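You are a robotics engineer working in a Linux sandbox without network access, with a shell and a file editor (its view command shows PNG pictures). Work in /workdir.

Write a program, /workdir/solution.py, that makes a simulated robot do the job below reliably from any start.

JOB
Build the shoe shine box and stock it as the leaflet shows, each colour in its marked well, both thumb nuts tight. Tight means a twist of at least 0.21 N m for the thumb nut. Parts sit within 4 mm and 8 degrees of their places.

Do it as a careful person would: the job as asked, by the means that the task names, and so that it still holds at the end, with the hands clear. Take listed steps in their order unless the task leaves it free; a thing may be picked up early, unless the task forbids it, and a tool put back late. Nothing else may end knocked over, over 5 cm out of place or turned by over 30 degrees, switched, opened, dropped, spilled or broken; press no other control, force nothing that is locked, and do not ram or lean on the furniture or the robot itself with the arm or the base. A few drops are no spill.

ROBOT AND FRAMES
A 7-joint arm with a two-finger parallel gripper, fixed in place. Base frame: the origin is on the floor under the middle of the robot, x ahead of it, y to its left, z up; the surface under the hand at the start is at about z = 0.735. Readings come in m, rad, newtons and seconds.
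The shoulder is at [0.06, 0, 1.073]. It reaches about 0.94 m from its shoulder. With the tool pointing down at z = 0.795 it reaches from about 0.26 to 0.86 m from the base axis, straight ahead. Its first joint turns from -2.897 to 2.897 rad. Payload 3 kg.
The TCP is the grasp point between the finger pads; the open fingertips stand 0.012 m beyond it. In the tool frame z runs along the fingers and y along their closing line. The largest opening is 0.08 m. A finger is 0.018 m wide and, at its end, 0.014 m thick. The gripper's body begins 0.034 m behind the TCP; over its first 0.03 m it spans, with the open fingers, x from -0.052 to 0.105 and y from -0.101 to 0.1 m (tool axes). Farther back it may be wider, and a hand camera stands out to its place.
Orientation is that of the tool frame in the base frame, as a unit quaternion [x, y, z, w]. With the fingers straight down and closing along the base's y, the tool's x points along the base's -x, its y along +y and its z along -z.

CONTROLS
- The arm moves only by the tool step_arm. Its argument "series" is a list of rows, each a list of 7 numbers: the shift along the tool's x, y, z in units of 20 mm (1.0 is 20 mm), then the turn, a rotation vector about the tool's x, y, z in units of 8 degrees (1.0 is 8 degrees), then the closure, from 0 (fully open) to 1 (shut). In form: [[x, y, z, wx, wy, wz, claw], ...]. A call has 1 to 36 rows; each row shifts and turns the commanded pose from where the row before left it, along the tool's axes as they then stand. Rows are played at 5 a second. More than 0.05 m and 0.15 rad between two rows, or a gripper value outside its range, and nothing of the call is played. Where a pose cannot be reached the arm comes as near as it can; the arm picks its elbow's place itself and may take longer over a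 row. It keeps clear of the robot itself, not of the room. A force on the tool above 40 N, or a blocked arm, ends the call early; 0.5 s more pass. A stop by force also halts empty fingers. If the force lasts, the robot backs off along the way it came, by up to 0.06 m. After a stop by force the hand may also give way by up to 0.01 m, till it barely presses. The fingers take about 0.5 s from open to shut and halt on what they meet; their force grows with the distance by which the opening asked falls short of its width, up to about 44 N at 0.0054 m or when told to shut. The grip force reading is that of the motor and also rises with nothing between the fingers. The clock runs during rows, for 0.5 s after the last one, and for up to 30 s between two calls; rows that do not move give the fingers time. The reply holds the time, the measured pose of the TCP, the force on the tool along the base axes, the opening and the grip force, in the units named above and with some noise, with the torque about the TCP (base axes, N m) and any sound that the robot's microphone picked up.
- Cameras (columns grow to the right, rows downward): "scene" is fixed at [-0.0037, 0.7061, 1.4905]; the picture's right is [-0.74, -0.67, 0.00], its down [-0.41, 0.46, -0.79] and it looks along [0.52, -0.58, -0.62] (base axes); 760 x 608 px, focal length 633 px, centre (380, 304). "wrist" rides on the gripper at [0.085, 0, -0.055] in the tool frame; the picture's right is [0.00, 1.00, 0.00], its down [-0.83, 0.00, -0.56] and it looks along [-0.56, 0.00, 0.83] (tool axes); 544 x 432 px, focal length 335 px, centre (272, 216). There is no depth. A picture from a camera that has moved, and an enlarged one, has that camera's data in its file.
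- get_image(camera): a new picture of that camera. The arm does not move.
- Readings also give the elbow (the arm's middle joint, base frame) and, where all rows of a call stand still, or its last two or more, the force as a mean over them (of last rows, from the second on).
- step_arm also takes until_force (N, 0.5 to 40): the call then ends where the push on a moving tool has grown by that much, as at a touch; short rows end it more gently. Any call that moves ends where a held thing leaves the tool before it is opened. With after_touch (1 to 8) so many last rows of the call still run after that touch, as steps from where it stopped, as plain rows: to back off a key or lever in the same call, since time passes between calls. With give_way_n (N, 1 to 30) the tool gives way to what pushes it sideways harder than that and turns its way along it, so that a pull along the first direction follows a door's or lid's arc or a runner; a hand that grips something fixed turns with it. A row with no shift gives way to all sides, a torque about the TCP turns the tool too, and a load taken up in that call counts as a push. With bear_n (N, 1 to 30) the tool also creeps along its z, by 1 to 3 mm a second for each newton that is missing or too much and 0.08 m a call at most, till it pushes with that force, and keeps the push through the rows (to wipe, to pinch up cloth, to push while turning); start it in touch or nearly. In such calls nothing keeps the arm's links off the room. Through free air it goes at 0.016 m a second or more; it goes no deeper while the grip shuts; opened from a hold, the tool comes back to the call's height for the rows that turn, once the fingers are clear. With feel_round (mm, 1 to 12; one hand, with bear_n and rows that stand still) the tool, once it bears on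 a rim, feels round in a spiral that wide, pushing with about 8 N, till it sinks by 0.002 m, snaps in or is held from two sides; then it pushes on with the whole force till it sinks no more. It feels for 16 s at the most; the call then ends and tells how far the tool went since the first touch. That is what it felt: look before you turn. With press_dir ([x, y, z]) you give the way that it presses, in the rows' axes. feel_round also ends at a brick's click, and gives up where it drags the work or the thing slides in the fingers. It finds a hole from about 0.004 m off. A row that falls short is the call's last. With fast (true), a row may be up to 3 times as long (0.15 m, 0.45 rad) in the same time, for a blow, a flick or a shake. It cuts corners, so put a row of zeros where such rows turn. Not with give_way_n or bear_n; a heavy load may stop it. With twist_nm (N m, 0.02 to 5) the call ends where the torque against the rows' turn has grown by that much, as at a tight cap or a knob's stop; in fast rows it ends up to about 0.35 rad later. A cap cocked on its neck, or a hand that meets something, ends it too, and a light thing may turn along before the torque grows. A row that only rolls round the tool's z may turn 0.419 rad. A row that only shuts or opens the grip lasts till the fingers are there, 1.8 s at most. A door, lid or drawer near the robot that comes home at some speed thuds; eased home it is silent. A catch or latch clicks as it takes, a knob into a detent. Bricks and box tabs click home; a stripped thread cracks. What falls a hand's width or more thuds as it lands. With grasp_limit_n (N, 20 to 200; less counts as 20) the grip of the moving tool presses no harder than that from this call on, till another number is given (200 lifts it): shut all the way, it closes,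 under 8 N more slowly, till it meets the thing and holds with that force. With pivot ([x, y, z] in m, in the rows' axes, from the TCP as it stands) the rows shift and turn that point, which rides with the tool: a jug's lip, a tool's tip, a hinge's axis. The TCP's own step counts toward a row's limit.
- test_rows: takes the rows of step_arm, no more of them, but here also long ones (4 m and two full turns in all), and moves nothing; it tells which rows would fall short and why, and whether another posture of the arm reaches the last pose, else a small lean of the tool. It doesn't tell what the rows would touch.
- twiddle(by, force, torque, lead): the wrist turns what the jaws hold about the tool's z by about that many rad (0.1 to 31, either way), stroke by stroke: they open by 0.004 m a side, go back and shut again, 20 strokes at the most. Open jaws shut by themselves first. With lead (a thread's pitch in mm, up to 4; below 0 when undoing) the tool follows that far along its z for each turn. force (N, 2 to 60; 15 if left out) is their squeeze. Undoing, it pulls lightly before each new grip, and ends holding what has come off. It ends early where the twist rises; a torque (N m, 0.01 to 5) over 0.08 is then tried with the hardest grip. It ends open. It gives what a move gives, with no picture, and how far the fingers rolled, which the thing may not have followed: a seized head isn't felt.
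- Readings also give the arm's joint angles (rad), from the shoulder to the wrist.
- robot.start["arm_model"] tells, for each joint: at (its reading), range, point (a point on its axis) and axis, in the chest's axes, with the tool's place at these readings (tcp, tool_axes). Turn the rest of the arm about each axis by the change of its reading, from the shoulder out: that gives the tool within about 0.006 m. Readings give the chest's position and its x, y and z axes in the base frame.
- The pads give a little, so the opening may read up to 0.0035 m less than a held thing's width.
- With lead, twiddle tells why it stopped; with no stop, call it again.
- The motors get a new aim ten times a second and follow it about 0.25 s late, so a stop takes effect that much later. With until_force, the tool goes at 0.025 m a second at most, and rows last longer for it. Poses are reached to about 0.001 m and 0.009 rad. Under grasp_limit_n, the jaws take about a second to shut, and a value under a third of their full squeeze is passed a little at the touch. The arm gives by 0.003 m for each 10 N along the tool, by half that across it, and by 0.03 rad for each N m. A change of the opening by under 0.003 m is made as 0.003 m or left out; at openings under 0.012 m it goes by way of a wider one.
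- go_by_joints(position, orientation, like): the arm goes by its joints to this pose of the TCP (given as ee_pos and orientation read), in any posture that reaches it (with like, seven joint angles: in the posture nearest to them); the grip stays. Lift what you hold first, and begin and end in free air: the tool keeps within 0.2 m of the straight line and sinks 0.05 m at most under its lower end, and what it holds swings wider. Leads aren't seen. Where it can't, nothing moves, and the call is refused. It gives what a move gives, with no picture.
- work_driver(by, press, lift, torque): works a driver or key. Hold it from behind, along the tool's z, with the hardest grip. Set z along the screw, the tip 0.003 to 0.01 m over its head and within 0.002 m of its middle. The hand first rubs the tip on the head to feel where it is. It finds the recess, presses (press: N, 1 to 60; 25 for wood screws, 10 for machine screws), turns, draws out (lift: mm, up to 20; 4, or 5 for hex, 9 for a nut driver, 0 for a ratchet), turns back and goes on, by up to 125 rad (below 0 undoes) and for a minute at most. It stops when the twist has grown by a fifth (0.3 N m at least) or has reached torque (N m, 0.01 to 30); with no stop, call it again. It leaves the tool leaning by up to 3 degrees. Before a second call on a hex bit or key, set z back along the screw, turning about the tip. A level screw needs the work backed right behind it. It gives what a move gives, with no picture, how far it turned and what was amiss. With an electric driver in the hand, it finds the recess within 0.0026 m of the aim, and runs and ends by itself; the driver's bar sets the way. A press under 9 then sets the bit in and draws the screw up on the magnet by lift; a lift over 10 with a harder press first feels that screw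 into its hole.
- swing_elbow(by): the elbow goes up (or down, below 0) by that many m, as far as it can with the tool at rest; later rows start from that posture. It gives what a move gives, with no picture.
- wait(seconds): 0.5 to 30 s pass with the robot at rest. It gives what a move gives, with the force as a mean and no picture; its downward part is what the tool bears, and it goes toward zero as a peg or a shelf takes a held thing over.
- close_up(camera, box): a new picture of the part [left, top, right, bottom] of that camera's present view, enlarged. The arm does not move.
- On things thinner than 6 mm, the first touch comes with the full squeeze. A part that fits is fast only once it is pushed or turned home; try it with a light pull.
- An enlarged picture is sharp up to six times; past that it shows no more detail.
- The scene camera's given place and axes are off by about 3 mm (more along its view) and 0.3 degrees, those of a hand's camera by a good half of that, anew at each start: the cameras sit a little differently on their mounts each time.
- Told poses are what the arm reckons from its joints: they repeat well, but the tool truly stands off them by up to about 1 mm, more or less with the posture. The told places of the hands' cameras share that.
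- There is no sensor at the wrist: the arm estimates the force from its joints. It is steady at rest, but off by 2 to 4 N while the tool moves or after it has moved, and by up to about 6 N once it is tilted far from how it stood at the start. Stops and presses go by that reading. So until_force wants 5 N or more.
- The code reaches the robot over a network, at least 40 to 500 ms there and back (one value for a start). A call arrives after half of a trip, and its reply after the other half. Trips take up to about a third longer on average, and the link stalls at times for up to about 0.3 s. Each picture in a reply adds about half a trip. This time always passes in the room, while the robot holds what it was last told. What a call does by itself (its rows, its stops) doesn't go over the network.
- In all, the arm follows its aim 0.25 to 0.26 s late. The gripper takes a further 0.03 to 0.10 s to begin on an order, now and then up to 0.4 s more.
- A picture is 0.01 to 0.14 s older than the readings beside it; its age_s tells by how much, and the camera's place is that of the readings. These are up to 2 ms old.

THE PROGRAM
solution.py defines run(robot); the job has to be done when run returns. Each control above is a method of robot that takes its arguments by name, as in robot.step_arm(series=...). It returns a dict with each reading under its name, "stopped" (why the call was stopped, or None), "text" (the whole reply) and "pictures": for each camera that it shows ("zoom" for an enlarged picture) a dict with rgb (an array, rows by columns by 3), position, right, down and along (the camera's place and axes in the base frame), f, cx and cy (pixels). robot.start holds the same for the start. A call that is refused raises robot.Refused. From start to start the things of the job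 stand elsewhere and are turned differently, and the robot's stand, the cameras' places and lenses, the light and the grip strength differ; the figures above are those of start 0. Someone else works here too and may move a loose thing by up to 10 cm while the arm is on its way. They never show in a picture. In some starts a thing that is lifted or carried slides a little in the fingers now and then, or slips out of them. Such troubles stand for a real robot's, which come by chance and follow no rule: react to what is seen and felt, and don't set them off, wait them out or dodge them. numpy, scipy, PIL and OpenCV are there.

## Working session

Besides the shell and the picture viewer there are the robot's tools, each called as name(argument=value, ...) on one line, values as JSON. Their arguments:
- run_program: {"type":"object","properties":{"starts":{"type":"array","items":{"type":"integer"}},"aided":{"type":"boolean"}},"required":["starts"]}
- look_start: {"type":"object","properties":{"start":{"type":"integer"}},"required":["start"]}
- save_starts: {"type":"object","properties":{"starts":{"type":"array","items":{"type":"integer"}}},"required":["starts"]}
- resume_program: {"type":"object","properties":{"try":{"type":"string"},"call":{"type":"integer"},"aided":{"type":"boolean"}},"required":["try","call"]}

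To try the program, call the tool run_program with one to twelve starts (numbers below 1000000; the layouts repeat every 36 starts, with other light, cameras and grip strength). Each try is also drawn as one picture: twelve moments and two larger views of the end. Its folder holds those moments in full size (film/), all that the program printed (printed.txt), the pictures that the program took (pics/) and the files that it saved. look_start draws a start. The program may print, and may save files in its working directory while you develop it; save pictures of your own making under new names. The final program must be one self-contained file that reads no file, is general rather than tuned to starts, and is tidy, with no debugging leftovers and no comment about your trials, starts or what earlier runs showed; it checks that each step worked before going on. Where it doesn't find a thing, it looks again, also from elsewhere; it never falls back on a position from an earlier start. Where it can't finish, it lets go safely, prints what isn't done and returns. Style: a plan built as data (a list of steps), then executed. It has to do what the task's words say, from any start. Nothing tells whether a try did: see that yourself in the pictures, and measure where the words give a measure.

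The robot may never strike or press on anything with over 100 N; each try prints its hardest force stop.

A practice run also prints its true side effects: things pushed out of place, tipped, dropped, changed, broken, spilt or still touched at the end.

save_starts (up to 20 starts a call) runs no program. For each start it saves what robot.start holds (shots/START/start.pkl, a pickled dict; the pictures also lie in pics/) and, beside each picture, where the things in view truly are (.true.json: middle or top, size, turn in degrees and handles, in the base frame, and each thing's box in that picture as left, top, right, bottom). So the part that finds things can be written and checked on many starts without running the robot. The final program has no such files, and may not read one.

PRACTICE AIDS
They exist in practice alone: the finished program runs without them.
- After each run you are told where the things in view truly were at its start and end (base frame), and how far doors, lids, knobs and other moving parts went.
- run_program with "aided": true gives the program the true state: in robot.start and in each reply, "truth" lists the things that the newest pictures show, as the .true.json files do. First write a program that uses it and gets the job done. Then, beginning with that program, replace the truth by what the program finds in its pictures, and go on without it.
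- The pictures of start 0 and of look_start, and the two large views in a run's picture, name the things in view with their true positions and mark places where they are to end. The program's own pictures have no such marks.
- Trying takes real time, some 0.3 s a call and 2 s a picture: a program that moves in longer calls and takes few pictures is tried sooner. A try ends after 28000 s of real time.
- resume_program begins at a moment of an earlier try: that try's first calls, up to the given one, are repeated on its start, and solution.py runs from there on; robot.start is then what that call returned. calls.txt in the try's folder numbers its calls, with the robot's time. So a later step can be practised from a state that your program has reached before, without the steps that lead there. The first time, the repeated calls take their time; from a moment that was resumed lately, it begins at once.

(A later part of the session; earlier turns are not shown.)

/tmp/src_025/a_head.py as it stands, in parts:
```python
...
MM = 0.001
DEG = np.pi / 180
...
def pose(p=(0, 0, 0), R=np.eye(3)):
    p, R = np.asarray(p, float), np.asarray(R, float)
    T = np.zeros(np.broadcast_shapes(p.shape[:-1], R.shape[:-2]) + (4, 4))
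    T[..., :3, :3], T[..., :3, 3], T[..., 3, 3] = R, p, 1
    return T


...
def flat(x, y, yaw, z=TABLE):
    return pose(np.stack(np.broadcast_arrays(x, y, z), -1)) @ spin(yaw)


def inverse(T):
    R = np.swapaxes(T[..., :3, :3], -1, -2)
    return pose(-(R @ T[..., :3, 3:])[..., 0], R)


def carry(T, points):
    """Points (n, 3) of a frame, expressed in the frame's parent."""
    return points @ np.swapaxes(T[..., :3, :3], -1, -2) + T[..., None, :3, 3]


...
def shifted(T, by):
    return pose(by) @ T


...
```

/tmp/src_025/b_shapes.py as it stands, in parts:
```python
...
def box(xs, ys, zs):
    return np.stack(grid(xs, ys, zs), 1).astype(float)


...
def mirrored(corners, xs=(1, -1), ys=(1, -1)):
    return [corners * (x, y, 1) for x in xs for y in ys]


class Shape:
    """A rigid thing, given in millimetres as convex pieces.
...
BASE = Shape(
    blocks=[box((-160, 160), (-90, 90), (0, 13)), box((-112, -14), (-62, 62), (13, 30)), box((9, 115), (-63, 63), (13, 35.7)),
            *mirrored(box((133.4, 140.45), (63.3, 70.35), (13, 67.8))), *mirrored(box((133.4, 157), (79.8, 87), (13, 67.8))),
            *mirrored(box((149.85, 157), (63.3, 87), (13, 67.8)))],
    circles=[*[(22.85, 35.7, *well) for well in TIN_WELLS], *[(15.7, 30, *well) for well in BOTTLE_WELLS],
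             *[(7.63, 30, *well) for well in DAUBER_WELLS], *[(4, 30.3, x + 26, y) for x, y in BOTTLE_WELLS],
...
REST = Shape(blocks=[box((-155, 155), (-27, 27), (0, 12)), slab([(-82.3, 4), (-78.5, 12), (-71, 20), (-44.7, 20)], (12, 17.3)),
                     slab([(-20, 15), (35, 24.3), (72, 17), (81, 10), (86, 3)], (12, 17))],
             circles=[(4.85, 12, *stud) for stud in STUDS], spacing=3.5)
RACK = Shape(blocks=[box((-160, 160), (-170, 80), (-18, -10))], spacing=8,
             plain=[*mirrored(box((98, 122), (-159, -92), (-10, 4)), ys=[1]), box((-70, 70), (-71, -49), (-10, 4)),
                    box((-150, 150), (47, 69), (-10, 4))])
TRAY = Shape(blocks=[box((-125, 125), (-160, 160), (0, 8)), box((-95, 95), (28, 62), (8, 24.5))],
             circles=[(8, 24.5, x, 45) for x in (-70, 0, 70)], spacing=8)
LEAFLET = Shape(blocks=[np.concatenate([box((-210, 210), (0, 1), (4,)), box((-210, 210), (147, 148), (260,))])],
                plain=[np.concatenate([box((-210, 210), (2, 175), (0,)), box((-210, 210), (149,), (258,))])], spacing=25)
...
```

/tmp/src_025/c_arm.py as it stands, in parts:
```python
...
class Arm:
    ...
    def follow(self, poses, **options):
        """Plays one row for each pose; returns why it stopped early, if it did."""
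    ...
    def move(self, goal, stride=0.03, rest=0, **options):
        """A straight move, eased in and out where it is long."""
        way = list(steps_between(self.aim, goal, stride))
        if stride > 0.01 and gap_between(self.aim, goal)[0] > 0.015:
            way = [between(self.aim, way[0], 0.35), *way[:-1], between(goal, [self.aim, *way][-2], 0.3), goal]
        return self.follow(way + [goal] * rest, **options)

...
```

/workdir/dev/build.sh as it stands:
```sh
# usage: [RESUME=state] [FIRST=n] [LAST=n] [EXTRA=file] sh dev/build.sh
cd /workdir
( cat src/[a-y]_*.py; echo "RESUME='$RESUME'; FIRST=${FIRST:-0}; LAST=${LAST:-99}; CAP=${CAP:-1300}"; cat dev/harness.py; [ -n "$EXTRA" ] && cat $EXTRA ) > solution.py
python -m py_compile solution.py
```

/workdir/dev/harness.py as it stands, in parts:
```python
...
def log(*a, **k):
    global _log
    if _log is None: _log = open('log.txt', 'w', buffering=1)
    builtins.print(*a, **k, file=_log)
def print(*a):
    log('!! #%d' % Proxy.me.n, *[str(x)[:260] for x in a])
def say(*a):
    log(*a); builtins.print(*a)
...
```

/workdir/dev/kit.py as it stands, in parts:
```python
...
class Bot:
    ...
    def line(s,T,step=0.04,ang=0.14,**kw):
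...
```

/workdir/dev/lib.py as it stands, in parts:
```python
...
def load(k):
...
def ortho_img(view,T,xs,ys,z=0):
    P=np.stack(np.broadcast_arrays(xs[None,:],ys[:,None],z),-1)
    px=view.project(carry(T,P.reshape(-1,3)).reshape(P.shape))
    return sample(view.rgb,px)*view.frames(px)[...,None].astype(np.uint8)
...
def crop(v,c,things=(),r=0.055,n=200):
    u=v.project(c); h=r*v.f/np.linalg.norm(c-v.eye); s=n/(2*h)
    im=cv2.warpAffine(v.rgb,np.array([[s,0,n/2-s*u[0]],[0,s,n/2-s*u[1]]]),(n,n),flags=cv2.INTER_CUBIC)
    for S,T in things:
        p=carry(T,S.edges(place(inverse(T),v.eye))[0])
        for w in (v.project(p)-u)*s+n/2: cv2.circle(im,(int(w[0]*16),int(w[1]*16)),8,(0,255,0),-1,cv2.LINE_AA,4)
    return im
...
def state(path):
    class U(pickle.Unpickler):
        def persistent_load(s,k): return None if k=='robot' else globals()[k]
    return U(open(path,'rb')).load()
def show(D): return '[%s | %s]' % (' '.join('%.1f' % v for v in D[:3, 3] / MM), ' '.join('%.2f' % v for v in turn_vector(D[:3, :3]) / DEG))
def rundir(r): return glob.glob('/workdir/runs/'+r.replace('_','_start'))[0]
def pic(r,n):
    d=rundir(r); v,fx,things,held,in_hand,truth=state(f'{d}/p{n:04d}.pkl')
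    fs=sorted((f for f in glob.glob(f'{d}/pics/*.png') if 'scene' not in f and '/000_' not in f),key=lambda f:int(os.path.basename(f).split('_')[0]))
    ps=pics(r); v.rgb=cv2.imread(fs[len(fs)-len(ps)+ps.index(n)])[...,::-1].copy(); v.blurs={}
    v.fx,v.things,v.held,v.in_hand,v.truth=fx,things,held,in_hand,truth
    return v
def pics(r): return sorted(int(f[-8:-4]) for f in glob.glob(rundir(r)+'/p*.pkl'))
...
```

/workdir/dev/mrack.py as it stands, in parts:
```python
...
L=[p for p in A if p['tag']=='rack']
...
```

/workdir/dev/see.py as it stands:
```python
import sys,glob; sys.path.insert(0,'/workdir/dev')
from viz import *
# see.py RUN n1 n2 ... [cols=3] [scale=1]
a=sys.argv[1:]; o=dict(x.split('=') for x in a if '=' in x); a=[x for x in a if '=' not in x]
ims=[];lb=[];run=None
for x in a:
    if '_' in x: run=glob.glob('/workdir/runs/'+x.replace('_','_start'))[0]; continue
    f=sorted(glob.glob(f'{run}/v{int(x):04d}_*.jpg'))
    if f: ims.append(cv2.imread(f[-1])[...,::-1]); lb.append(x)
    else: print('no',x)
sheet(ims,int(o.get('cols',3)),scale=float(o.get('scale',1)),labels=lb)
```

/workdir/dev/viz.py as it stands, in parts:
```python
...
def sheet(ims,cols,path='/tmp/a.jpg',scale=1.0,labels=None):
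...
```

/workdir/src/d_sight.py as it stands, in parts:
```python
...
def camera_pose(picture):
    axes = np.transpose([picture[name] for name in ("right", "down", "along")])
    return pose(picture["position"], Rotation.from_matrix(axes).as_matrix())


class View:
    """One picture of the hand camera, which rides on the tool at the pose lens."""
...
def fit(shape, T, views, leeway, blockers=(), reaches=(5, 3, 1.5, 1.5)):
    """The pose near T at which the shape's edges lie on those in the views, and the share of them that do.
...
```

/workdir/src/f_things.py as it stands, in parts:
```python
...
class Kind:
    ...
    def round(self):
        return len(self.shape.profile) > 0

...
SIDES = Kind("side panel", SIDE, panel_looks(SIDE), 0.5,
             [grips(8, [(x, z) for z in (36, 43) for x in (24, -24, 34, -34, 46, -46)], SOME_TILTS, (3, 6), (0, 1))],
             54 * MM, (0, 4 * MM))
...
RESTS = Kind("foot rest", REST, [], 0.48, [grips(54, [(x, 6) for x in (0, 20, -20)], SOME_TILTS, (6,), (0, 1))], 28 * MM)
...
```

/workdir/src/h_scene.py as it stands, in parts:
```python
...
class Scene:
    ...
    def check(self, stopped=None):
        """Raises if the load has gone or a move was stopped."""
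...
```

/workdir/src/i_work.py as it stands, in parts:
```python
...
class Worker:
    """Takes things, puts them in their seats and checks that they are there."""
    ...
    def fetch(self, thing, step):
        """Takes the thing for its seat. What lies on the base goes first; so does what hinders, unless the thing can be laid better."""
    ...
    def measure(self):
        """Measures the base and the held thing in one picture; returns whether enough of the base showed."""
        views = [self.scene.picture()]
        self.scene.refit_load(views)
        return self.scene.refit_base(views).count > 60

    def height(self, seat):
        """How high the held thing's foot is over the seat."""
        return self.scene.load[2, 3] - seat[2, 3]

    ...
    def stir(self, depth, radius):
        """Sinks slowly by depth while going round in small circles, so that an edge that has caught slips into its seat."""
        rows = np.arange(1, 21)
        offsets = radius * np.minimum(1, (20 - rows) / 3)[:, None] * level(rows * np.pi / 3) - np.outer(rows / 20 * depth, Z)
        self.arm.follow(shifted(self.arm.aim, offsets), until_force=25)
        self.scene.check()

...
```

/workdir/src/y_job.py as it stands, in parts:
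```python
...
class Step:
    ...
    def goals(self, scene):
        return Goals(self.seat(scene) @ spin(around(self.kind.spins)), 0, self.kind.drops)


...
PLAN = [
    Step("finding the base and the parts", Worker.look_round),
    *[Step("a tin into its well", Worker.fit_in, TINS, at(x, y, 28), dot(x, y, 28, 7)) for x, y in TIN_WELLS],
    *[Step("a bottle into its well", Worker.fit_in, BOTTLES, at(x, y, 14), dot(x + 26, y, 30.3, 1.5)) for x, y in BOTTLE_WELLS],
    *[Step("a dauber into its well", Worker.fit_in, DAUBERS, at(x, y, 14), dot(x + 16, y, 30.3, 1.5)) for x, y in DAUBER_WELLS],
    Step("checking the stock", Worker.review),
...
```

```bash
cd /workdir && sed -n '/^STEP 16/,$p' runs/027_start7/log.txt | cut -c1-190 | grep -v locate | head -18; echo; sed -n '/^STEP 12/,$p' runs/027_start16/log.txt | cut -c1-190 | grep -v 'locate\|refit' | head -10; echo;  sed -n '/^STEP 10/,$p' runs/027_start50/log.txt | cut -c1-190 | grep -v 'locate\|refit' | head -40
```

```text
STEP 16  the foot rest onto the studs call 250 cpu 46
   #256 refit wooden foot rest q0.75 n946 [0.0 0.1 -0.6 | -0.29 0.05 0.04] tilt 0
   #256 refit wooden foot rest q0.75 n946 [-0.0 0.1 0.0 | -0.00 0.00 -0.00] tilt 0
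   #256 take wooden foot rest cost 3.0 gap 61 hold [-0.0 0.0 12.0 | 0.00 -0.00 0.00] tool z [-0. -0. -1.]
   #260 refit wooden foot rest q0.74 n320 [-0.2 -0.2 1.2 | 0.30 0.41 0.00] tilt 1
   #260 refit wooden foot rest q0.74 n1265 [0.0 -0.2 0.3 | -0.16 0.06 -0.00] tilt 0
   #262 refit wooden foot rest q0.74 n273 [0.3 0.1 -0.3 | 0.54 -0.02 0.01] tilt 0
   #262 refit wooden foot rest q0.74 n1552 [0.1 0.0 -0.1 | 0.06 0.02 0.01] tilt 0
   T #265 held foot rest in tool [-0.5  0.2  2.2], believed [-0.   0.   3.4] tilt 0
   #266 gap 53.8
   #268 load q0.67 n171 [0.1 0.1 0.0 | -0.00 0.02 0.08]
   #271 load q0.69 n171 [0.1 -0.0 0.0 | -0.00 0.02 -0.00]
   #271 base q0.00 n0 [0.0 0.0 0.0 | 0.00 0.00 0.00]
   #273 load q0.69 n171 [0.1 0.0 0.0 | -0.00 0.02 0.01]
   #273 base q0.82 n182 [0.2 0.0 -0.2 | 0.00 0.01 0.01]
   #274 step_arm: heard: thud / stopped in row 6: the held thing left the tool; the commanded pose is now the measured one [-0.4, 0.0, 0.3] [-0.11, -0.16, 0.16]
   T #274 foot rest moved [0.422, 0.249, 0.943] -> [0.281, 0.031, 0.109] tilt 0 -> 109 yaw -32.0 -> -33.0 (tcp [0.48 0.34 0.95])
!! #274 lost wooden foot rest near [0.48 0.34 0.94]

STEP 12  the divider between the cleats call 138 cpu 42
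   #144 take yellow divider cost 0.2 gap 22 hold [-0.0 0.0 43.0 | 0.00 -0.00 0.00] tool z [-0. -0. -1.]
   T #153 held yellow divider in tool [ 0.3 -0.3 17.1], believed [ 0.  0. 17.] tilt 0
   #154 gap 7.6
   #156 load q0.77 n33 [0.0 -0.2 -0.0 | -0.00 -0.00 -0.00]
   #157 go_by_joints: stopped: the held thing left the tool; the commanded pose is now the measured one [-1.2, 1.0, 0.5] [-0.23, -0.13, -0.15]
   T #157 yellow divider moved [0.211, 0.672, 0.951] -> [0.356, 0.562, 0.759] tilt 0 -> 90 yaw 46.0 -> -53.0 (tcp [0.38 0.51 0.97])
!! #157 lost yellow divider near [0.38 0.51 0.96]
!! #157 the divider between the cleats: the yellow divider has left the fingers
   #168 identify ['yellow divider [0.36 0.56 0.76] t90']

STEP 10  the far side panel, cleats inward call 48 cpu 37
   #54 take red side panel cost 0.8 gap 22 hold [-24.0 0.0 39.0 | 0.00 -0.00 0.00] tool z [-0.  0. -1.]
   T #63 held red side panel in tool [-23.1   2.7  13.9], believed [-24.   3.  13.] tilt 1
   #64 gap 7.7
   #66 load q0.83 n29 [0.0 0.4 0.0 | -0.00 0.00 0.02]
   #69 load q0.81 n33 [-0.0 0.1 0.0 | 0.00 0.00 0.00]
   #69 base q0.83 n427 [0.0 -0.4 -0.6 | 0.13 0.09 -0.03]
   #71 load q0.76 n33 [0.0 0.0 -0.0 | 0.00 -0.00 0.05]
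   #71 base q0.81 n343 [0.1 -0.4 0.2 | 0.12 -0.01 -0.03]
   #79 settled [0.3 0.0 0.4 | 0.31 -0.00 -0.09]
   #80 stirred [-0.4 75.6 65.2 | 0.07 0.47 -179.92] force [-1.3 -2.1  0.4]
   #82 release at [0.0 75.4 14.0 | 0.00 0.67 -180.00] force [-0.8 -1.6 -0.2]
   #87 base q0.80 n607 [-0.2 0.3 -0.2 | -0.00 0.07 0.02]
STEP 11  the near side panel, cleats inward call 88 cpu 39
   #97 identify ['red side panel [0.54 0.37 0.76] t1']
   #103 take red side panel cost 1.0 gap 22 hold [-24.0 0.0 39.0 | 0.00 -0.00 0.00] tool z [-0.09 -0.07 -0.99]
   T #112 blue bottle moved [0.62, 0.201, 0.762] -> [0.627, 0.194, 0.774] tilt 74 -> 51 yaw -16.0 -> -35.0 (tcp [0.52 0.37 0.82])
   T #112 held red side panel in tool [-23.   -1.8  13.9], believed [-24.   3.  13.] tilt 2
   T #112 shine box base moved [0.485, 0.307, 0.818] -> [0.483, 0.304, 0.843] tilt 0 -> 3 yaw -46.0 -> -46.0 (tcp [0.52 0.37 0.82])
   T #113 blue bottle moved [0.627, 0.194, 0.774] -> [0.622, 0.207, 0.75] tilt 51 -> 90 yaw -35.0 -> 40.0 (tcp [0.54 0.39 0.97])
   T #113 shine box base moved [0.483, 0.304, 0.843] -> [0.497, 0.317, 0.989] tilt 3 -> 4 yaw -46.0 -> -46.0 (tcp [0.54 0.39 0.97])
   #113 gap 10.2
   #115 load q0.78 n28 [-0.1 -0.3 9.2 | 0.00 1.88 0.09]
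   T #116 shine box base moved [0.497, 0.317, 0.989] -> [0.37, 0.202, 0.967] tilt 4 -> 12 yaw -46.0 -> -46.0 (tcp [0.41 0.27 0.96])
   #118 load q0.80 n28 [0.0 0.0 0.0 | 0.00 0.00 0.05]
   T #119 held red side panel in tool [-21.5  -1.1  15.7], believed [-24.7   2.7   3.8] tilt 11
   T #119 shine box base moved [0.37, 0.202, 0.967] -> [0.612, 0.266, 1.074] tilt 12 -> 12 yaw -46.0 -> 126.0 (tcp [0.56 0.2  1.06])
   T #122 shine box base moved [0.612, 0.266, 1.074] -> [0.56, 0.266, 1.088] tilt 12 -> 34 yaw 126.0 -> 39.0 (tcp [0.49 0.31 1.09])
   T #125 shine box base moved [0.56, 0.266, 1.088] -> [0.422, 0.165, 1.062] tilt 34 -> 10 yaw 39.0 -> 36.0 (tcp [0.36 0.21 1.05])
   T #128 shine box base moved [0.422, 0.165, 1.062] -> [0.359, 0.347, 1.071] tilt 10 -> 13 yaw 36.0 -> -53.0 (tcp [0.41 0.41 1.07])
!! #130 the near side panel, cleats inward: the base was not where it had been
   T #131 held red side panel in tool [-22.6  -1.4  17.2], believed [-24.7   2.7   3.8] tilt 12
   #132 load q0.72 n37 [-6.9 -0.8 -14.4 | 0.01 9.17 -0.11]
   #134 load q0.70 n37 [-0.0 -0.1 0.0 | -0.00 0.00 -0.04]
   T #135 shine box base moved [0.359, 0.347, 1.071] -> [0.503, 0.321, 0.983] tilt 13 -> 4 yaw -53.0 -> -44.0 (tcp [0.54 0.39 0.97])
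   #137 load q0.68 n34 [-4.6 0.3 3.0 | 0.00 -0.25 0.10]
   T #138 shine box base moved [0.503, 0.321, 0.983] -> [0.491, 0.306, 0.836] tilt 4 -> 6 yaw -44.0 -> -45.0 (tcp [0.53 0.37 0.81])
   #139 stirred [58.6 -387.4 36.4 | -6.35 4.93 -87.80] force [ 2.  -0.2  7.9]
   #140 step_arm: stopped in row 5: the force on the tool changed by as much as was asked; the commanded pose now lies on the ro [-1.1, -0.7, -4.6] [0.67, -0.6, 0.11]
   #141 stirred [59.3 -387.5 31.3 | -7.05 5.10 -87.57] force [ 0.1 -3.3 -0.8]
```

```bash
cd /workdir && ls shots | wc -l; ls shots/19 shots/19/pics; cat dev/viz.py; cat > /tmp/lay.py <<'EOF'
import sys; sys.path.insert(0,'/workdir/dev')
from lib import *
import json
ims=[];lb=[]
for k in map(int,sys.argv[1:]):
    s=pickle.load(open(f'/workdir/shots/{k}/start.pkl','rb')); p=s['pictures']['scene']
    tr=json.load(open(glob.glob(f'/workdir/shots/{k}/pics/*scene*.true.json')[0]))
    tr=tr if isinstance(tr,list) else tr['things']
    b=[t for t in tr if t['name']=='shine box base'][0]
    v=View(p,pose(),0,camera_pose(p))
    ims.append(crop(v,np.array(b['centre'])-.05*Z,r=.33,n=480)); lb.append(str(k))
sheet(ims,3,labels=lb)
EOF
python /tmp/lay.py 13 15 19 27 29 33
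```

```text
36
shots/19:
pics
start.pkl

shots/19/pics:
000_scene.json
000_scene.png
000_scene.true.json
000_wrist.json
000_wrist.png
000_wrist.true.json
import numpy as np, cv2, pickle
def sheet(ims,cols,path='/tmp/a.jpg',scale=1.0,labels=None):
    h=max(i.shape[0] for i in ims); w=max(i.shape[1] for i in ims)
    rows=(len(ims)+cols-1)//cols
    M=np.zeros((h*rows,w*cols,3),np.uint8)
    for k,i in enumerate(ims):
        i=np.ascontiguousarray(i if i.ndim==3 else np.dstack([i]*3)).copy()
        if labels: cv2.putText(i,str(labels[k]),(4,16),0,0.55,(255,255,0),1,cv2.LINE_AA)
        M[(k//cols)*h:(k//cols)*h+i.shape[0],(k%cols)*w:(k%cols)*w+i.shape[1]]=i
    if scale!=1: M=cv2.resize(M,None,fx=scale,fy=scale,interpolation=cv2.INTER_AREA)
    cv2.imwrite(path,M[...,::-1],[cv2.IMWRITE_JPEG_QUALITY,90])
```

View /tmp/a.jpg

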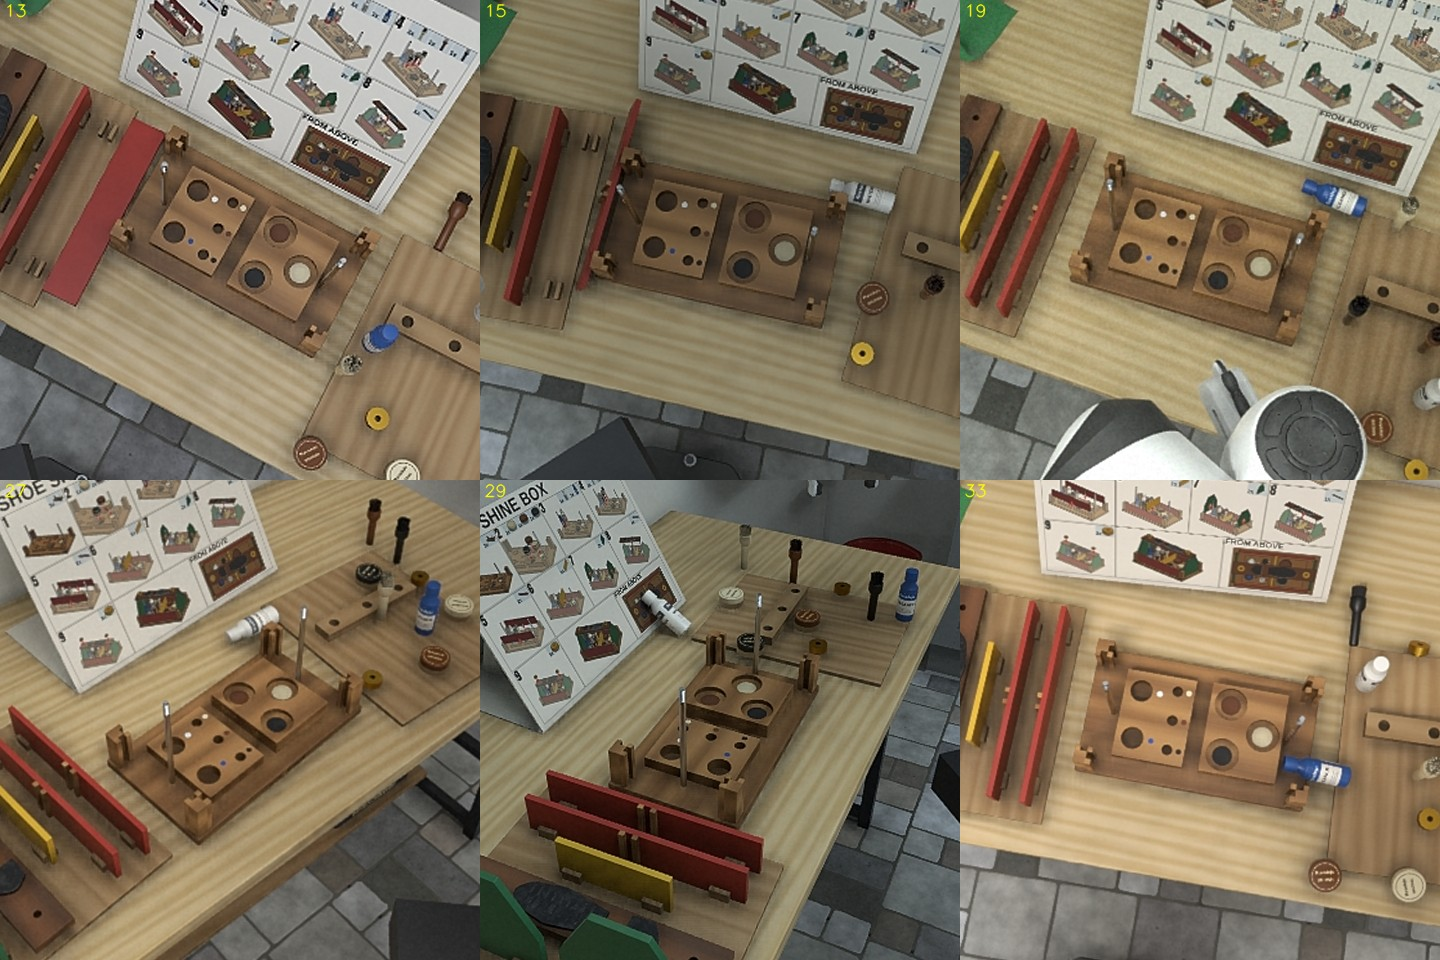

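```bash
cd /workdir && grep -A1 explored runs/027_start14/log.txt runs/027_start50/log.txt | tr ';' '\n' | grep 'red\|explored' | cut -c1-150; sed -n '/^STEP 11/,/^STEP 12/p' runs/027_start14/log.txt | cut -c1-150 | head -12;  sed -n '/^STEP 11/,/^STEP 12/p' runs/027_start50/log.txt | cut -c1-150 | head -8; sed -n '/^STEP 11/,$p' runs/027_start1/log.txt | grep -v 'refit\|locate' | cut -c1-170 | sed -n '2,24p'; python dev/see.py 027_14 91 94 98 100 cols=2
```

```text
runs/027_start14/log.txt:explored: cpu 37 fixtures 4 mount [0.3 -0.3 0.8 | 0.05 -0.03 -0.10] ['cream', 'brown', 'black', 'white', 'blue', 'brown', 'cr
 red side panel [-220  -16   33] t0
 red side panel [-260  -45   34] t0
runs/027_start50/log.txt:explored: cpu 37 fixtures 4 mount [-0.0 0.7 2.7 | 0.17 0.06 -0.04] ['cream', 'brown', 'black', 'white', 'blue', 'brown', 'cre
 red side panel [-220  -16   33] t0
 red side panel None
STEP 11  the near side panel, cleats inward call 89 cpu 39
   #95 refit red side panel q0.51 n448 [-1.3 -0.3 -0.2 | -0.46 -0.08 0.05] tilt 0
   #95 locate red side panel q0.51 n448 [-1.3 -0.3 -0.2 | -0.46 -0.08 0.05] tilt 0
   #95 refit red side panel q0.51 n448 [-0.0 0.2 -0.0 | -0.00 -0.00 -0.00] tilt 0
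   #95 take red side panel cost 0.7 gap 22 hold [-24.0 -0.0 39.0 | 0.00 -0.00 180.00] tool z [-0. -0. -1.]
   #99 refit red side panel q0.65 n111 [-0.2 -0.4 -2.9 | -0.63 -0.12 -0.02] tilt 1
   #99 refit red side panel q0.54 n559 [-0.5 -0.2 0.1 | -0.34 -0.05 -0.02] tilt 0
   #101 refit red side panel q0.59 n100 [0.7 -0.5 -1.2 | -0.56 0.48 0.08] tilt 1
   #101 refit red side panel q0.55 n661 [-1.8 0.0 -0.0 | 0.02 -0.05 0.03] tilt 0
!! #103 lost red side panel near [0.28 0.47 0.77]
!! #103 the near side panel, cleats inward: the fingers closed to 14 mm on the red side panel
   #115 identify ['red side panel [0.29 0.49 0.77] t0']
STEP 11  the near side panel, cleats inward call 88 cpu 39
   #97 identify ['red side panel [0.54 0.37 0.76] t1']
   #103 refit red side panel q0.34 n50 [1.0 0.5 1.0 | 7.41 -4.49 0.16] tilt 8
   #103 locate red side panel q0.67 n192 [2.6 -9.9 14.9 | -6.39 -0.68 -0.26] tilt 7
   #103 take red side panel cost 1.0 gap 22 hold [-24.0 0.0 39.0 | 0.00 -0.00 0.00] tool z [-0.09 -0.07 -0.99]
   #107 refit red side panel q0.55 n78 [-0.6 -0.3 0.6 | 1.81 -0.67 -1.73] tilt 5
   #107 refit red side panel q0.65 n294 [2.2 -0.7 -0.6 | -1.10 -0.95 -0.38] tilt 8
   #109 refit red side panel q0.64 n66 [0.7 -0.6 0.3 | -0.88 0.53 0.03] tilt 9
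   #90 take red side panel cost 0.8 gap 22 hold [24.0 0.0 46.0 | 0.00 -0.00 0.00] tool z [-0. -0. -1.]
   T #99 held red side panel in tool [22.8  3.1 34.9], believed [24.  3. 20.] tilt 1
   #100 step_arm: stopped in row 5: the held thing left the tool; the commanded pose is now the measured one [0.1, 0.7, 0.9] [-0.08, 0.01, -0.09]
   T #100 red side panel moved [0.215, 0.685, 0.784] -> [0.215, 0.685, 0.769] tilt 1 -> 0 yaw 43.0 -> 43.0 (tcp [0.23 0.7  0.91])
!! #100 lost red side panel near [0.21 0.68 0.89]
!! #100 the near side panel, cleats inward: the red side panel has left the fingers
   #112 identify ['red side panel [0.21 0.68 0.77] t0']
   #118 take red side panel cost 0.8 gap 22 hold [24.0 0.0 46.0 | 0.00 -0.00 0.00] tool z [-0. -0. -1.]
   T #127 held red side panel in tool [23.   2.5 20.8], believed [24.  3. 20.] tilt 0
   #128 gap 7.6
   #130 load q0.72 n62 [1.9 0.4 -2.4 | 0.00 -0.49 -0.01]
   #133 load q0.72 n62 [-0.0 -0.0 -0.0 | -0.00 -0.00 0.03]
   #133 base q0.77 n326 [0.8 0.2 0.5 | 0.02 -0.13 0.17]
   #135 load q0.64 n62 [0.0 -0.0 0.0 | -0.00 -0.00 0.01]
   #135 base q0.75 n318 [-0.2 0.5 0.1 | -0.04 -0.13 -0.04]
   #138 settled [-0.2 0.0 0.3 | -0.02 -0.04 -0.01]
   #139 stirred [-0.2 -75.3 65.3 | 0.02 -0.07 0.06] force [-0.2  0.3  0.5]
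   #140 step_arm: stopped in row 12: the force on the tool changed by as much as was asked; the commanded pose now lies on the r [-1.0, 2.1, 0.8] [-0.34, -0.08, -0.11]
   T #140 held red side panel in tool [25.3  2.4 17.1], believed [22.3  3.3 22.4] tilt 10
   #141 stirred [-0.6 -75.7 37.2 | -0.39 0.22 -0.07] force [-1.5  0.8  1. ]
   #142 step_arm: stopped in row 3: the force on the tool changed by as much as was asked; the commanded pose now lies on the ro [0.0, 1.1, 2.1] [-0.15, 0.32, -0.06]
   #143 stirred [0.1 -75.7 34.8 | -0.39 0.15 0.03] force [-0.9 -0.8  6.6]
   #144 step_arm: stopped in row 3: the force on the tool changed by as much as was asked; the commanded pose now lies on the ro [-1.3, 0.4, 3.5] [-0.04, 0.25, 0.19]
no 91
no 94
no 98
no 100Traceback (most recent call last):
  File "/workdir/dev/see.py", line 11, in <module>
    sheet(ims,int(o.get('cols',3)),scale=float(o.get('scale',1)),labels=lb)
    ~~~~~^^^^^^^^^^^^^^^^^^^^^^^^^^^^^^^^^^^^^^^^^^^^^^^^^^^^^^^^^^^^^^^^^^
  File "/workdir/dev/viz.py", line 3, in sheet
    h=max(i.shape[0] for i in ims); w=max(i.shape[1] for i in ims)
ValueError: max() iterable argument is empty
```

```bash
cd /workdir && grep -h 'shine box base moved' runs/02[3-7]*/log.txt | grep -v 'tcp \[0.5[24] 0.3' | cut -c1-140 | head -8; cat > /tmp/gap.py <<'EOF'
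import sys; sys.path.insert(0,'/workdir/dev')
from lib import *
seen={}
for d in sorted(glob.glob('/workdir/runs/02[5-7]_start*')):
    k=int(d.split('start')[1])%36
    fs=sorted(glob.glob(d+'/p0*.pkl'))
    if len(fs)<20: continue
    try: v,fx,*_=state(fs[18])
    except Exception as e: continue
    if LEAFLET in fx and TRAY in fx and RACK in fx: seen[k]=fx
for k,fx in sorted(seen.items()):
    B=inverse(fx[BASE]); L=carry(B@fx[LEAFLET],np.array([[-.21,0,0],[.21,0,0]]))[:,:2]/MM
    T=carry(B@fx[TRAY],box((-.125,.125),(-.16,.16),(0,)))[:,:2]/MM; R=carry(B@fx[RACK],box((-.16,.16),(-.17,.08),(0,)))[:,:2]/MM
    T=T[np.argsort(T[:,0])[:2]]; R=R[np.argsort(-R[:,0])[:2]]
    print(k,'leaflet',L.round().astype(int).tolist(),'tray',T[np.argsort(T[:,1])].round().astype(int).tolist(),'rack',R[np.argsort(R[:,1])].round().astype(int).tolist(), 'r %.2f'%np.linalg.norm(fx[BASE][:2,3]-(.06,0)))
EOF
python /tmp/gap.py; cat dev/mrack.py | head -30
```

```text
   T #673 shine box base moved [0.553, 0.07, 0.818] -> [0.55, 0.066, 0.818] tilt 0 -> 0 yaw -81.0 -> -83.0 (tcp [ 0.57 -0.06  0.91])
   T #611 shine box base moved [0.47, 0.252, 0.818] -> [0.466, 0.254, 0.818] tilt 0 -> 0 yaw -50.0 -> -50.0 (tcp [0.39 0.35 0.91])
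   T #623 shine box base moved [0.466, 0.254, 0.818] -> [0.462, 0.256, 0.818] tilt 0 -> 0 yaw -50.0 -> -51.0 (tcp [0.39 0.35 0.91])
   T #631 shine box base moved [0.462, 0.256, 0.818] -> [0.458, 0.258, 0.818] tilt 0 -> 0 yaw -51.0 -> -52.0 (tcp [0.38 0.35 0.91])
   T #649 shine box base moved [0.458, 0.258, 0.818] -> [0.454, 0.26, 0.818] tilt 0 -> 0 yaw -52.0 -> -53.0 (tcp [0.38 0.36 0.91])
   T #719 shine box base moved [0.454, 0.26, 0.818] -> [0.447, 0.278, 0.818] tilt 0 -> 0 yaw -53.0 -> -54.0 (tcp [0.52 0.16 0.9 ])
   T #720 shine box base moved [0.447, 0.278, 0.818] -> [0.466, 0.279, 0.818] tilt 0 -> 0 yaw -54.0 -> -48.0 (tcp [0.52 0.16 0.91])
   T #747 shine box base moved [0.466, 0.279, 0.818] -> [0.468, 0.275, 0.818] tilt 0 -> 0 yaw -48.0 -> -51.0 (tcp [0.54 0.18 0.91])
0 leaflet [[-154, 173], [261, 110]] tray [[174, -235], [226, 81]] rack [[-225, -125], [-175, 191]] r 0.50
1 leaflet [[-261, 265], [157, 230]] tray [[192, -152], [222, 166]] rack [[-211, -90], [-170, 228]] r 0.55
2 leaflet [[-250, 225], [170, 218]] tray [[182, -144], [177, 176]] rack [[-227, -139], [-242, 180]] r 0.56
3 leaflet [[-206, 196], [214, 187]] tray [[192, -194], [210, 126]] rack [[-213, -155], [-180, 164]] r 0.59
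4 leaflet [[-169, 133], [250, 169]] tray [[245, -221], [252, 99]] rack [[-175, -210], [-208, 108]] r 0.69
5 leaflet [[-172, 173], [243, 235]] tray [[227, -136], [180, 180]] rack [[-169, -195], [-215, 122]] r 0.48
6 leaflet [[-111, 226], [308, 194]] tray [[198, -166], [208, 154]] rack [[-204, -171], [-202, 149]] r 0.52
7 leaflet [[-213, 261], [201, 192]] tray [[158, -191], [228, 121]] rack [[-253, -109], [-161, 198]] r 0.56
8 leaflet [[-276, 248], [141, 197]] tray [[211, -136], [210, 184]] rack [[-185, -145], [-181, 175]] r 0.56
9 leaflet [[-136, 199], [279, 266]] tray [[220, -112], [171, 205]] rack [[-194, -167], [-219, 152]] r 0.55
10 leaflet [[-202, 202], [217, 171]] tray [[188, -207], [205, 112]] rack [[-219, -190], [-197, 130]] r 0.55
11 leaflet [[-153, 194], [267, 179]] tray [[195, -200], [228, 118]] rack [[-212, -185], [-179, 133]] r 0.52
12 leaflet [[-111, 158], [308, 188]] tray [[206, -183], [202, 137]] rack [[-207, -165], [-203, 155]] r 0.55
14 leaflet [[-227, 216], [193, 196]] tray [[218, -154], [210, 166]] rack [[-202, -176], [-189, 143]] r 0.52
15 leaflet [[-175, 202], [245, 188]] tray [[199, -152], [228, 167]] rack [[-186, -169], [-201, 151]] r 0.49
16 leaflet [[-249, 191], [162, 273]] tray [[226, -98], [156, 214]] rack [[-181, -163], [-245, 151]] r 0.55
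17 leaflet [[-332, 197], [88, 184]] tray [[217, -142], [180, 176]] rack [[-185, -184], [-238, 132]] r 0.48
18 leaflet [[-182, 229], [234, 171]] tray [[167, -204], [205, 114]] rack [[-218, -117], [-214, 203]] r 0.64
19 leaflet [[-156, 187], [264, 175]] tray [[194, -186], [208, 134]] rack [[-206, -189], [-194, 130]] r 0.64
20 leaflet [[-249, 213], [169, 170]] tray [[209, -188], [227, 131]] rack [[-209, -160], [-189, 160]] r 0.53
21 leaflet [[-235, 203], [184, 180]] tray [[224, -208], [224, 112]] rack [[-203, -156], [-176, 162]] r 0.54
24 leaflet [[-232, 221], [187, 191]] tray [[190, -188], [205, 131]] rack [[-231, -181], [-176, 134]] r 0.49
25 leaflet [[-240, 218], [178, 176]] tray [[236, -183], [219, 136]] rack [[-199, -172], [-190, 148]] r 0.53
from meas import *
A=pickle.load(open('../runs/007_start0/log.pkl','rb'))
PB=pickle.load(open('Pbase.pkl','rb'))
HE={k:PB[k] for k in ('cx','cy','cz','ca','cb','cc')}
def cat(E,B=[]): return np.concatenate([e[0] for e in E]),np.concatenate([e[1] for e in E]),B
def prism(poly,y0,y1,n=6,skip=()):
    E=[]
    for i in range(len(poly)):
        a,b=poly[i],poly[(i+1)%len(poly)]
        if i not in skip:
            for y in (y0,y1): E.append(seg([a[0],y,a[1]],[b[0],y,b[1]],n))
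        if a[1]>0.005: E.append(seg([a[0],y0,a[1]],[a[0],y1,a[1]],3))
    return E
def rect(u0,u1,v0,v1,z,n=10):
    return [seg([u0,v0,z],[u1,v0,z],n),seg([u0,v1,z],[u1,v1,z],n),seg([u0,v0,z],[u0,v1,z],n),seg([u1,v0,z],[u1,v1,z],n)]
def model(P,c):
    g=type('g',(),P); E=[];B=[]
    for x,y in ((g.r1x,g.r1y),(g.r2x,g.r2y)):
        E+=prism([(x-g.rl,0),(x-g.rl,g.rh),(x+g.rl,g.rh),(x+g.rl,0)],y-g.t,y+g.t,10,(3,)); B.append(([x-g.rl,y-g.t,0],[x+g.rl,y+g.t,g.rh]))
        for s in (-1,1):
            E+=rect(x+s*g.k0,x+s*g.k1,y+g.t,y+g.ky,g.kh,3)[1:]
            E+=rect(x+s*g.b0,x+s*g.b1,y+g.by0,y+g.by1,g.bh,3)
    x,y=g.yx,g.yy
    E+=prism([(x-g.yl,0),(x-g.yl,g.yh),(x+g.yl,g.yh),(x+g.yl,0)],y-g.t,y+g.t,8,(3,)); B.append(([x-g.yl,y-g.t,0],[x+g.yl,y+g.t,g.yh]))
    for x,y in ((g.g1x,g.g1y),(g.g2x,g.g2y)):
        E+=prism([(x-g.gl,0),(x-g.gl,g.gs),(x-g.gt,g.gh),(x+g.gt,g.gh),(x+g.gl,g.gs),(x+g.gl,0)],y-g.t,y+g.t,6,(5,)); B.append(([x-g.gl,y-g.t,0],[x+g.gl,y+g.t,g.gs]));B.append(([x-g.gt,y-g.t,0],[x+g.gt,y+g.t,g.gh]))
    x,y=g.fx,g.fy
    E+=rect(x-g.fl,x+g.fl,y-g.fw,y+g.fw,g.fh,14)+[circ([x+s*g.hu,y,g.fh],g.hr,16) for s in (-1,1)]; B.append(([x-g.fl,y-g.fw,0.01],[x+g.fl,y+g.fw,g.fh]))
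    E+=[seg([x+g.h1,y-.015,g.sh],[x+g.h1,y+.015,g.sh]),seg([x+g.s0,y-.011,g.sh],[x+g.s0,y+.011,g.sh])]
    E+=rect(-g.bl,g.bl,-g.bw,g.bw,0,14)
```

```bash
cd /workdir && grep -n 'STEP 16' -A2 runs/027_start2/log.txt | cut -c1-120; cat > /tmp/ro.py <<'EOF'
import sys; sys.path.insert(0,'/workdir/dev')
from lib import *
r='027_2'
n0=int([l for l in open(rundir(r)+'/log.txt') if l.startswith('STEP 16')][0].split('call ')[1].split()[0])
ns=[p for p in pics(r) if p>n0][:3]
ims=[]
for n in ns[:2]:
    v=pic(r,n); xs=np.arange(-.175,.175,.0005); ys=np.arange(.095,-.185,-.0005)
    im=ortho_img(v,v.fx[RACK],xs,ys,.004).copy()
    for x in range(-150,151,50): cv2.putText(im,str(x),(int((x+175)*2)-10,555),0,.4,(255,255,0)); cv2.line(im,((x+175)*2,535),((x+175)*2,543),(255,255,0))
    for y in range(-150,100,50): cv2.putText(im,str(y),(12,int((95-y)*2)+4),0,.4,(255,255,0)); cv2.line(im,(0,(95-y)*2),(8,(95-y)*2),(255,255,0))
    ims.append(im)
print(ns); sheet(ims,2)
EOF
python /tmp/ro.py
```

```text
124:STEP 16  the foot rest onto the studs call 250 cpu 46
125-   #256 refit wooden foot rest q0.73 n950 [-0.1 -0.2 0.3 | -0.50 0.08 0.02] tilt 1
126-   #256 locate wooden foot rest q0.73 n950 [-0.1 -0.2 0.3 | -0.50 0.08 0.02] tilt 1
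[253, 256, 260]
```

View /tmp/a.jpg

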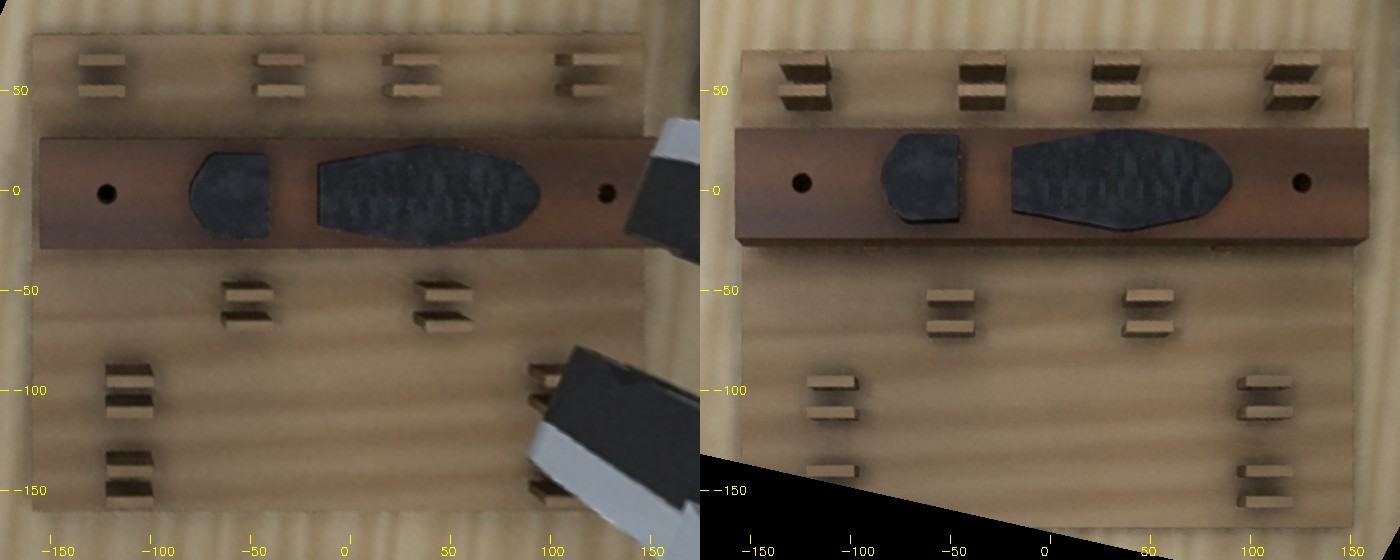

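```bash
cd /workdir && cat > /tmp/rk.py <<'EOF'
import sys; sys.path.insert(0,'/workdir/dev')
from lib import *
data=[]
for r in ('027_2','027_3','027_7','027_10','027_20'):
    n0=int([l for l in open(rundir(r)+'/log.txt') if l.startswith('STEP 16')][0].split('call ')[1].split()[0])
    V=[pic(r,n) for n in [p for p in pics(r) if p>n0][:2]]
    T=[t for t in V[0].things if t.kind is RESTS][0].pose
    f=fit(REST,T,V,[3,3,3,.01,.01,2]); data.append((V,f.pose)); print(r,show(inverse(V[0].fx[RACK])@f.pose),f.pose[2,3])
def pair(l,g,t,h): return Shape(blocks=mirrored(box((-l,l),(g,g+t),(-h,0)),xs=[1]),spacing=3)
spots=[(110,-100),(-110,-100),(110,-145),(-110,-145),(50,-60),(-50,-60),(34,58),(-34,58),(124,58),(-124,58)]
def ev(S,pr=False,z=4):
    Q=[];D=[]
    for V,T in data:
        for x,y in spots:
            f=fit(S,T@pose(np.array([x,y,z])*MM),V,[3,3,3,0,0,0],[(REST,T)],(4,2.5,1.5,1))
            Q.append(f.quality); D.append((inverse(T)@f.pose)[:3,3]/MM if f.count>60 else [np.nan]*3)
    if pr: print(np.nanmedian(np.reshape(D,(5,-1,3)),0).round(1)); print(np.nanstd(np.reshape(D,(5,-1,3)),0).round(1).T)
    return np.mean(Q)
p=[12,5,5,14]
for i,vals in ((0,(11,11.5,12,12.5)),(1,(4.4,4.7,5,5.3)),(2,(4.5,5,5.5,6)),(3,(12,14,16,18)),(1,(4.4,4.7,5,5.3))):
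    q=[ev(pair(*[v if j==i else p[j] for j in range(4)])) for v in vals]; p[i]=vals[int(np.argmax(q))]; print(i,np.round(q,3))
print(p); ev(pair(*p),True)
S=Shape(blocks=[box((-155,155),(-165,75),(-18,-10))],spacing=8)
for V,T in data:
    out=[]
    for a,b in (((-155,-165),(-155,75)),((155,-165),(155,75)),((-155,-165),(155,-165)),((-155,75),(155,75))):
        E=Shape(blocks=[box((a[0]-.01,b[0]+.01),(a[1]-.01,b[1]+.01),(-10.02,-10))],spacing=6)
        f=fit(E,T,V,[6,6,0,0,0,0],[(REST,T)],(8,5,3,2)); out.append(((inverse(T)@f.pose)[:2,3]/MM).round(1))
    print(np.array(out).tolist())
EOF
python /tmp/rk.py
```

```text
027_2 [-0.1 -0.1 0.4 | -0.00 0.00 0.00] 0.753351479050993
027_3 [0.0 0.1 0.2 | -0.00 0.00 0.01] 0.7532072217312535
027_7 [0.0 0.2 -0.6 | -0.00 0.00 0.03] 0.7524339834161365
027_10 [0.2 0.2 -1.0 | -0.00 0.00 -0.01] 0.752013788215947
027_20 [0.1 -0.0 -0.0 | -0.00 0.00 0.02] 0.7529507455463372
0 [0.68  0.699 0.692 0.659]
1 [0.599 0.661 0.699 0.685]
2 [0.65  0.699 0.713 0.703]
3 [0.703 0.713 0.688 0.651]
1 [0.649 0.702 0.713 0.693]
[11.5, 5, 5.5, 14]
[[ 109.  -103.4    5.6]
 [-110.2 -101.8   -5.8]
 [ 109.6 -147.9    4.3]
 [-110.  -147.9    4. ]
 [  50.2  -60.1    3.8]
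 [ -50.1  -60.     3.8]
 [  33.9   58.     3.7]
 [ -34.    58.     3.7]
 [ 124.    58.     3.6]
 [-124.    57.9    3.6]]
[[0.2 0.4 2.5 0.1 0.2 0.1 0.1 0.1 0.1 0.1]
 [0.1 0.1 2.1 1.2 0.  0.1 0.1 0.1 0.1 0.2]
 [0.6 0.2 3.4 2.2 0.1 0.1 0.3 0.4 0.  0.3]]
[[-4.8, 4.3], [5.0, -0.1], [-4.7, -4.2], [-5.1, 5.0]]
[[-4.8, 4.5], [4.9, -5.1], [-4.7, -4.4], [5.2, 5.1]]
[[-4.7, 4.6], [3.8, -5.1], [-4.9, -4.4], [4.3, 5.1]]
[[-4.9, 4.3], [5.0, -4.8], [4.3, -4.4], [-4.5, 5.0]]
[[-4.9, 4.6], [5.3, -4.9], [-4.8, -4.3], [-4.5, 5.0]]
```

```bash
cd /workdir && cat > /tmp/x_ins.py <<'EOF'
def experiment(w):
    sc, arm, step = w.scene, w.arm, PLAN[11]
    w.fetch([t for t in sc.things if t.kind is SIDES and not t.step][0], step)
    w.hover(step.goals(sc)); w.measure()
    def over(h, dy=0, yaw=0): return step.seat(sc) @ flat(0, dy * MM, yaw * DEG, h * MM) @ inverse(sc.in_hand)
    def sweep(amp, depth):
        side = step.seat(sc)[:3, 1]
        u = np.arange(1, 25) / 24
        arm.follow(shifted(arm.aim, np.outer(amp * MM * np.sin(2 * np.pi * u), side) - np.outer(u * depth * MM, Z)), until_force=25)
    def s0(): w.stir(7 * MM, 1.4 * MM)
    def s1(): arm.move(shifted(arm.aim, -4 * MM * Z), stride=0.002); sweep(2, 12)
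    def s2(): arm.move(shifted(arm.aim, -4 * MM * Z), stride=0.002); sweep(3.2, 12)
    def s3(): w.stir(9 * MM, 3 * MM)
    for dy, yaw in ((0, 0.5), (1.3, 0), (-1.3, 0.3), (1, -0.5), (-2.2, 0), (0, -0.8)):
        out = []
        for s in (s0, s1, s2, s3):
            arm.move(over(66), rest=2); w.measure()
            arm.move(over(57, dy, yaw), stride=0.004, rest=1)
            off = show(inverse(step.seat(sc)) @ sc.load)
            b0 = sc.base
            s()
            arm.move(shifted(arm.aim, (5 * MM - w.height(step.seat(sc))) * Z), stride=3 * MM, rest=1, until_force=10) or arm.move(shifted(arm.aim, -6 * MM * Z), stride=1.5 * MM, rest=1, until_force=8)
            h = w.height(step.seat(sc)) / MM
            sc.check()
            arm.move(shifted(arm.aim, (85 - h) * MM * Z), stride=0.008, rest=1)
            w.measure()
            say(s.__name__, dy, yaw, off, 'h %.0f' % h, 'base', show(inverse(b0) @ sc.base))
            if h > 6:
                arm.move(pose(over(85, -8)[:3, 3], (step.seat(sc) @ inverse(H0))[:3, :3]), rest=1)
                arm.move(shifted(arm.aim, -0.04 * Z), stride=0.002, until_force=12)
                arm.move(shifted(arm.aim, 0.015 * Z), rest=1)
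                sc.in_hand = H0; w.measure()
            elif 'H0' not in globals(): pass
    raise SystemExit
_hover = Worker.hover
def hover(s, g):
    global H0
    r = _hover(s, g); H0 = s.scene.in_hand; return r
Worker.hover = hover
Worker.carry_out = lambda s, plan: experiment(s)
EOF
RESUME=/workdir/runs/027_start3/s0087.pkl EXTRA=/tmp/x_ins.py sh dev/build.sh; ls runs/027_start3/s00*
```

```text
runs/027_start3/s0000.pkl
runs/027_start3/s0048.pkl
runs/027_start3/s0087.pkl
```

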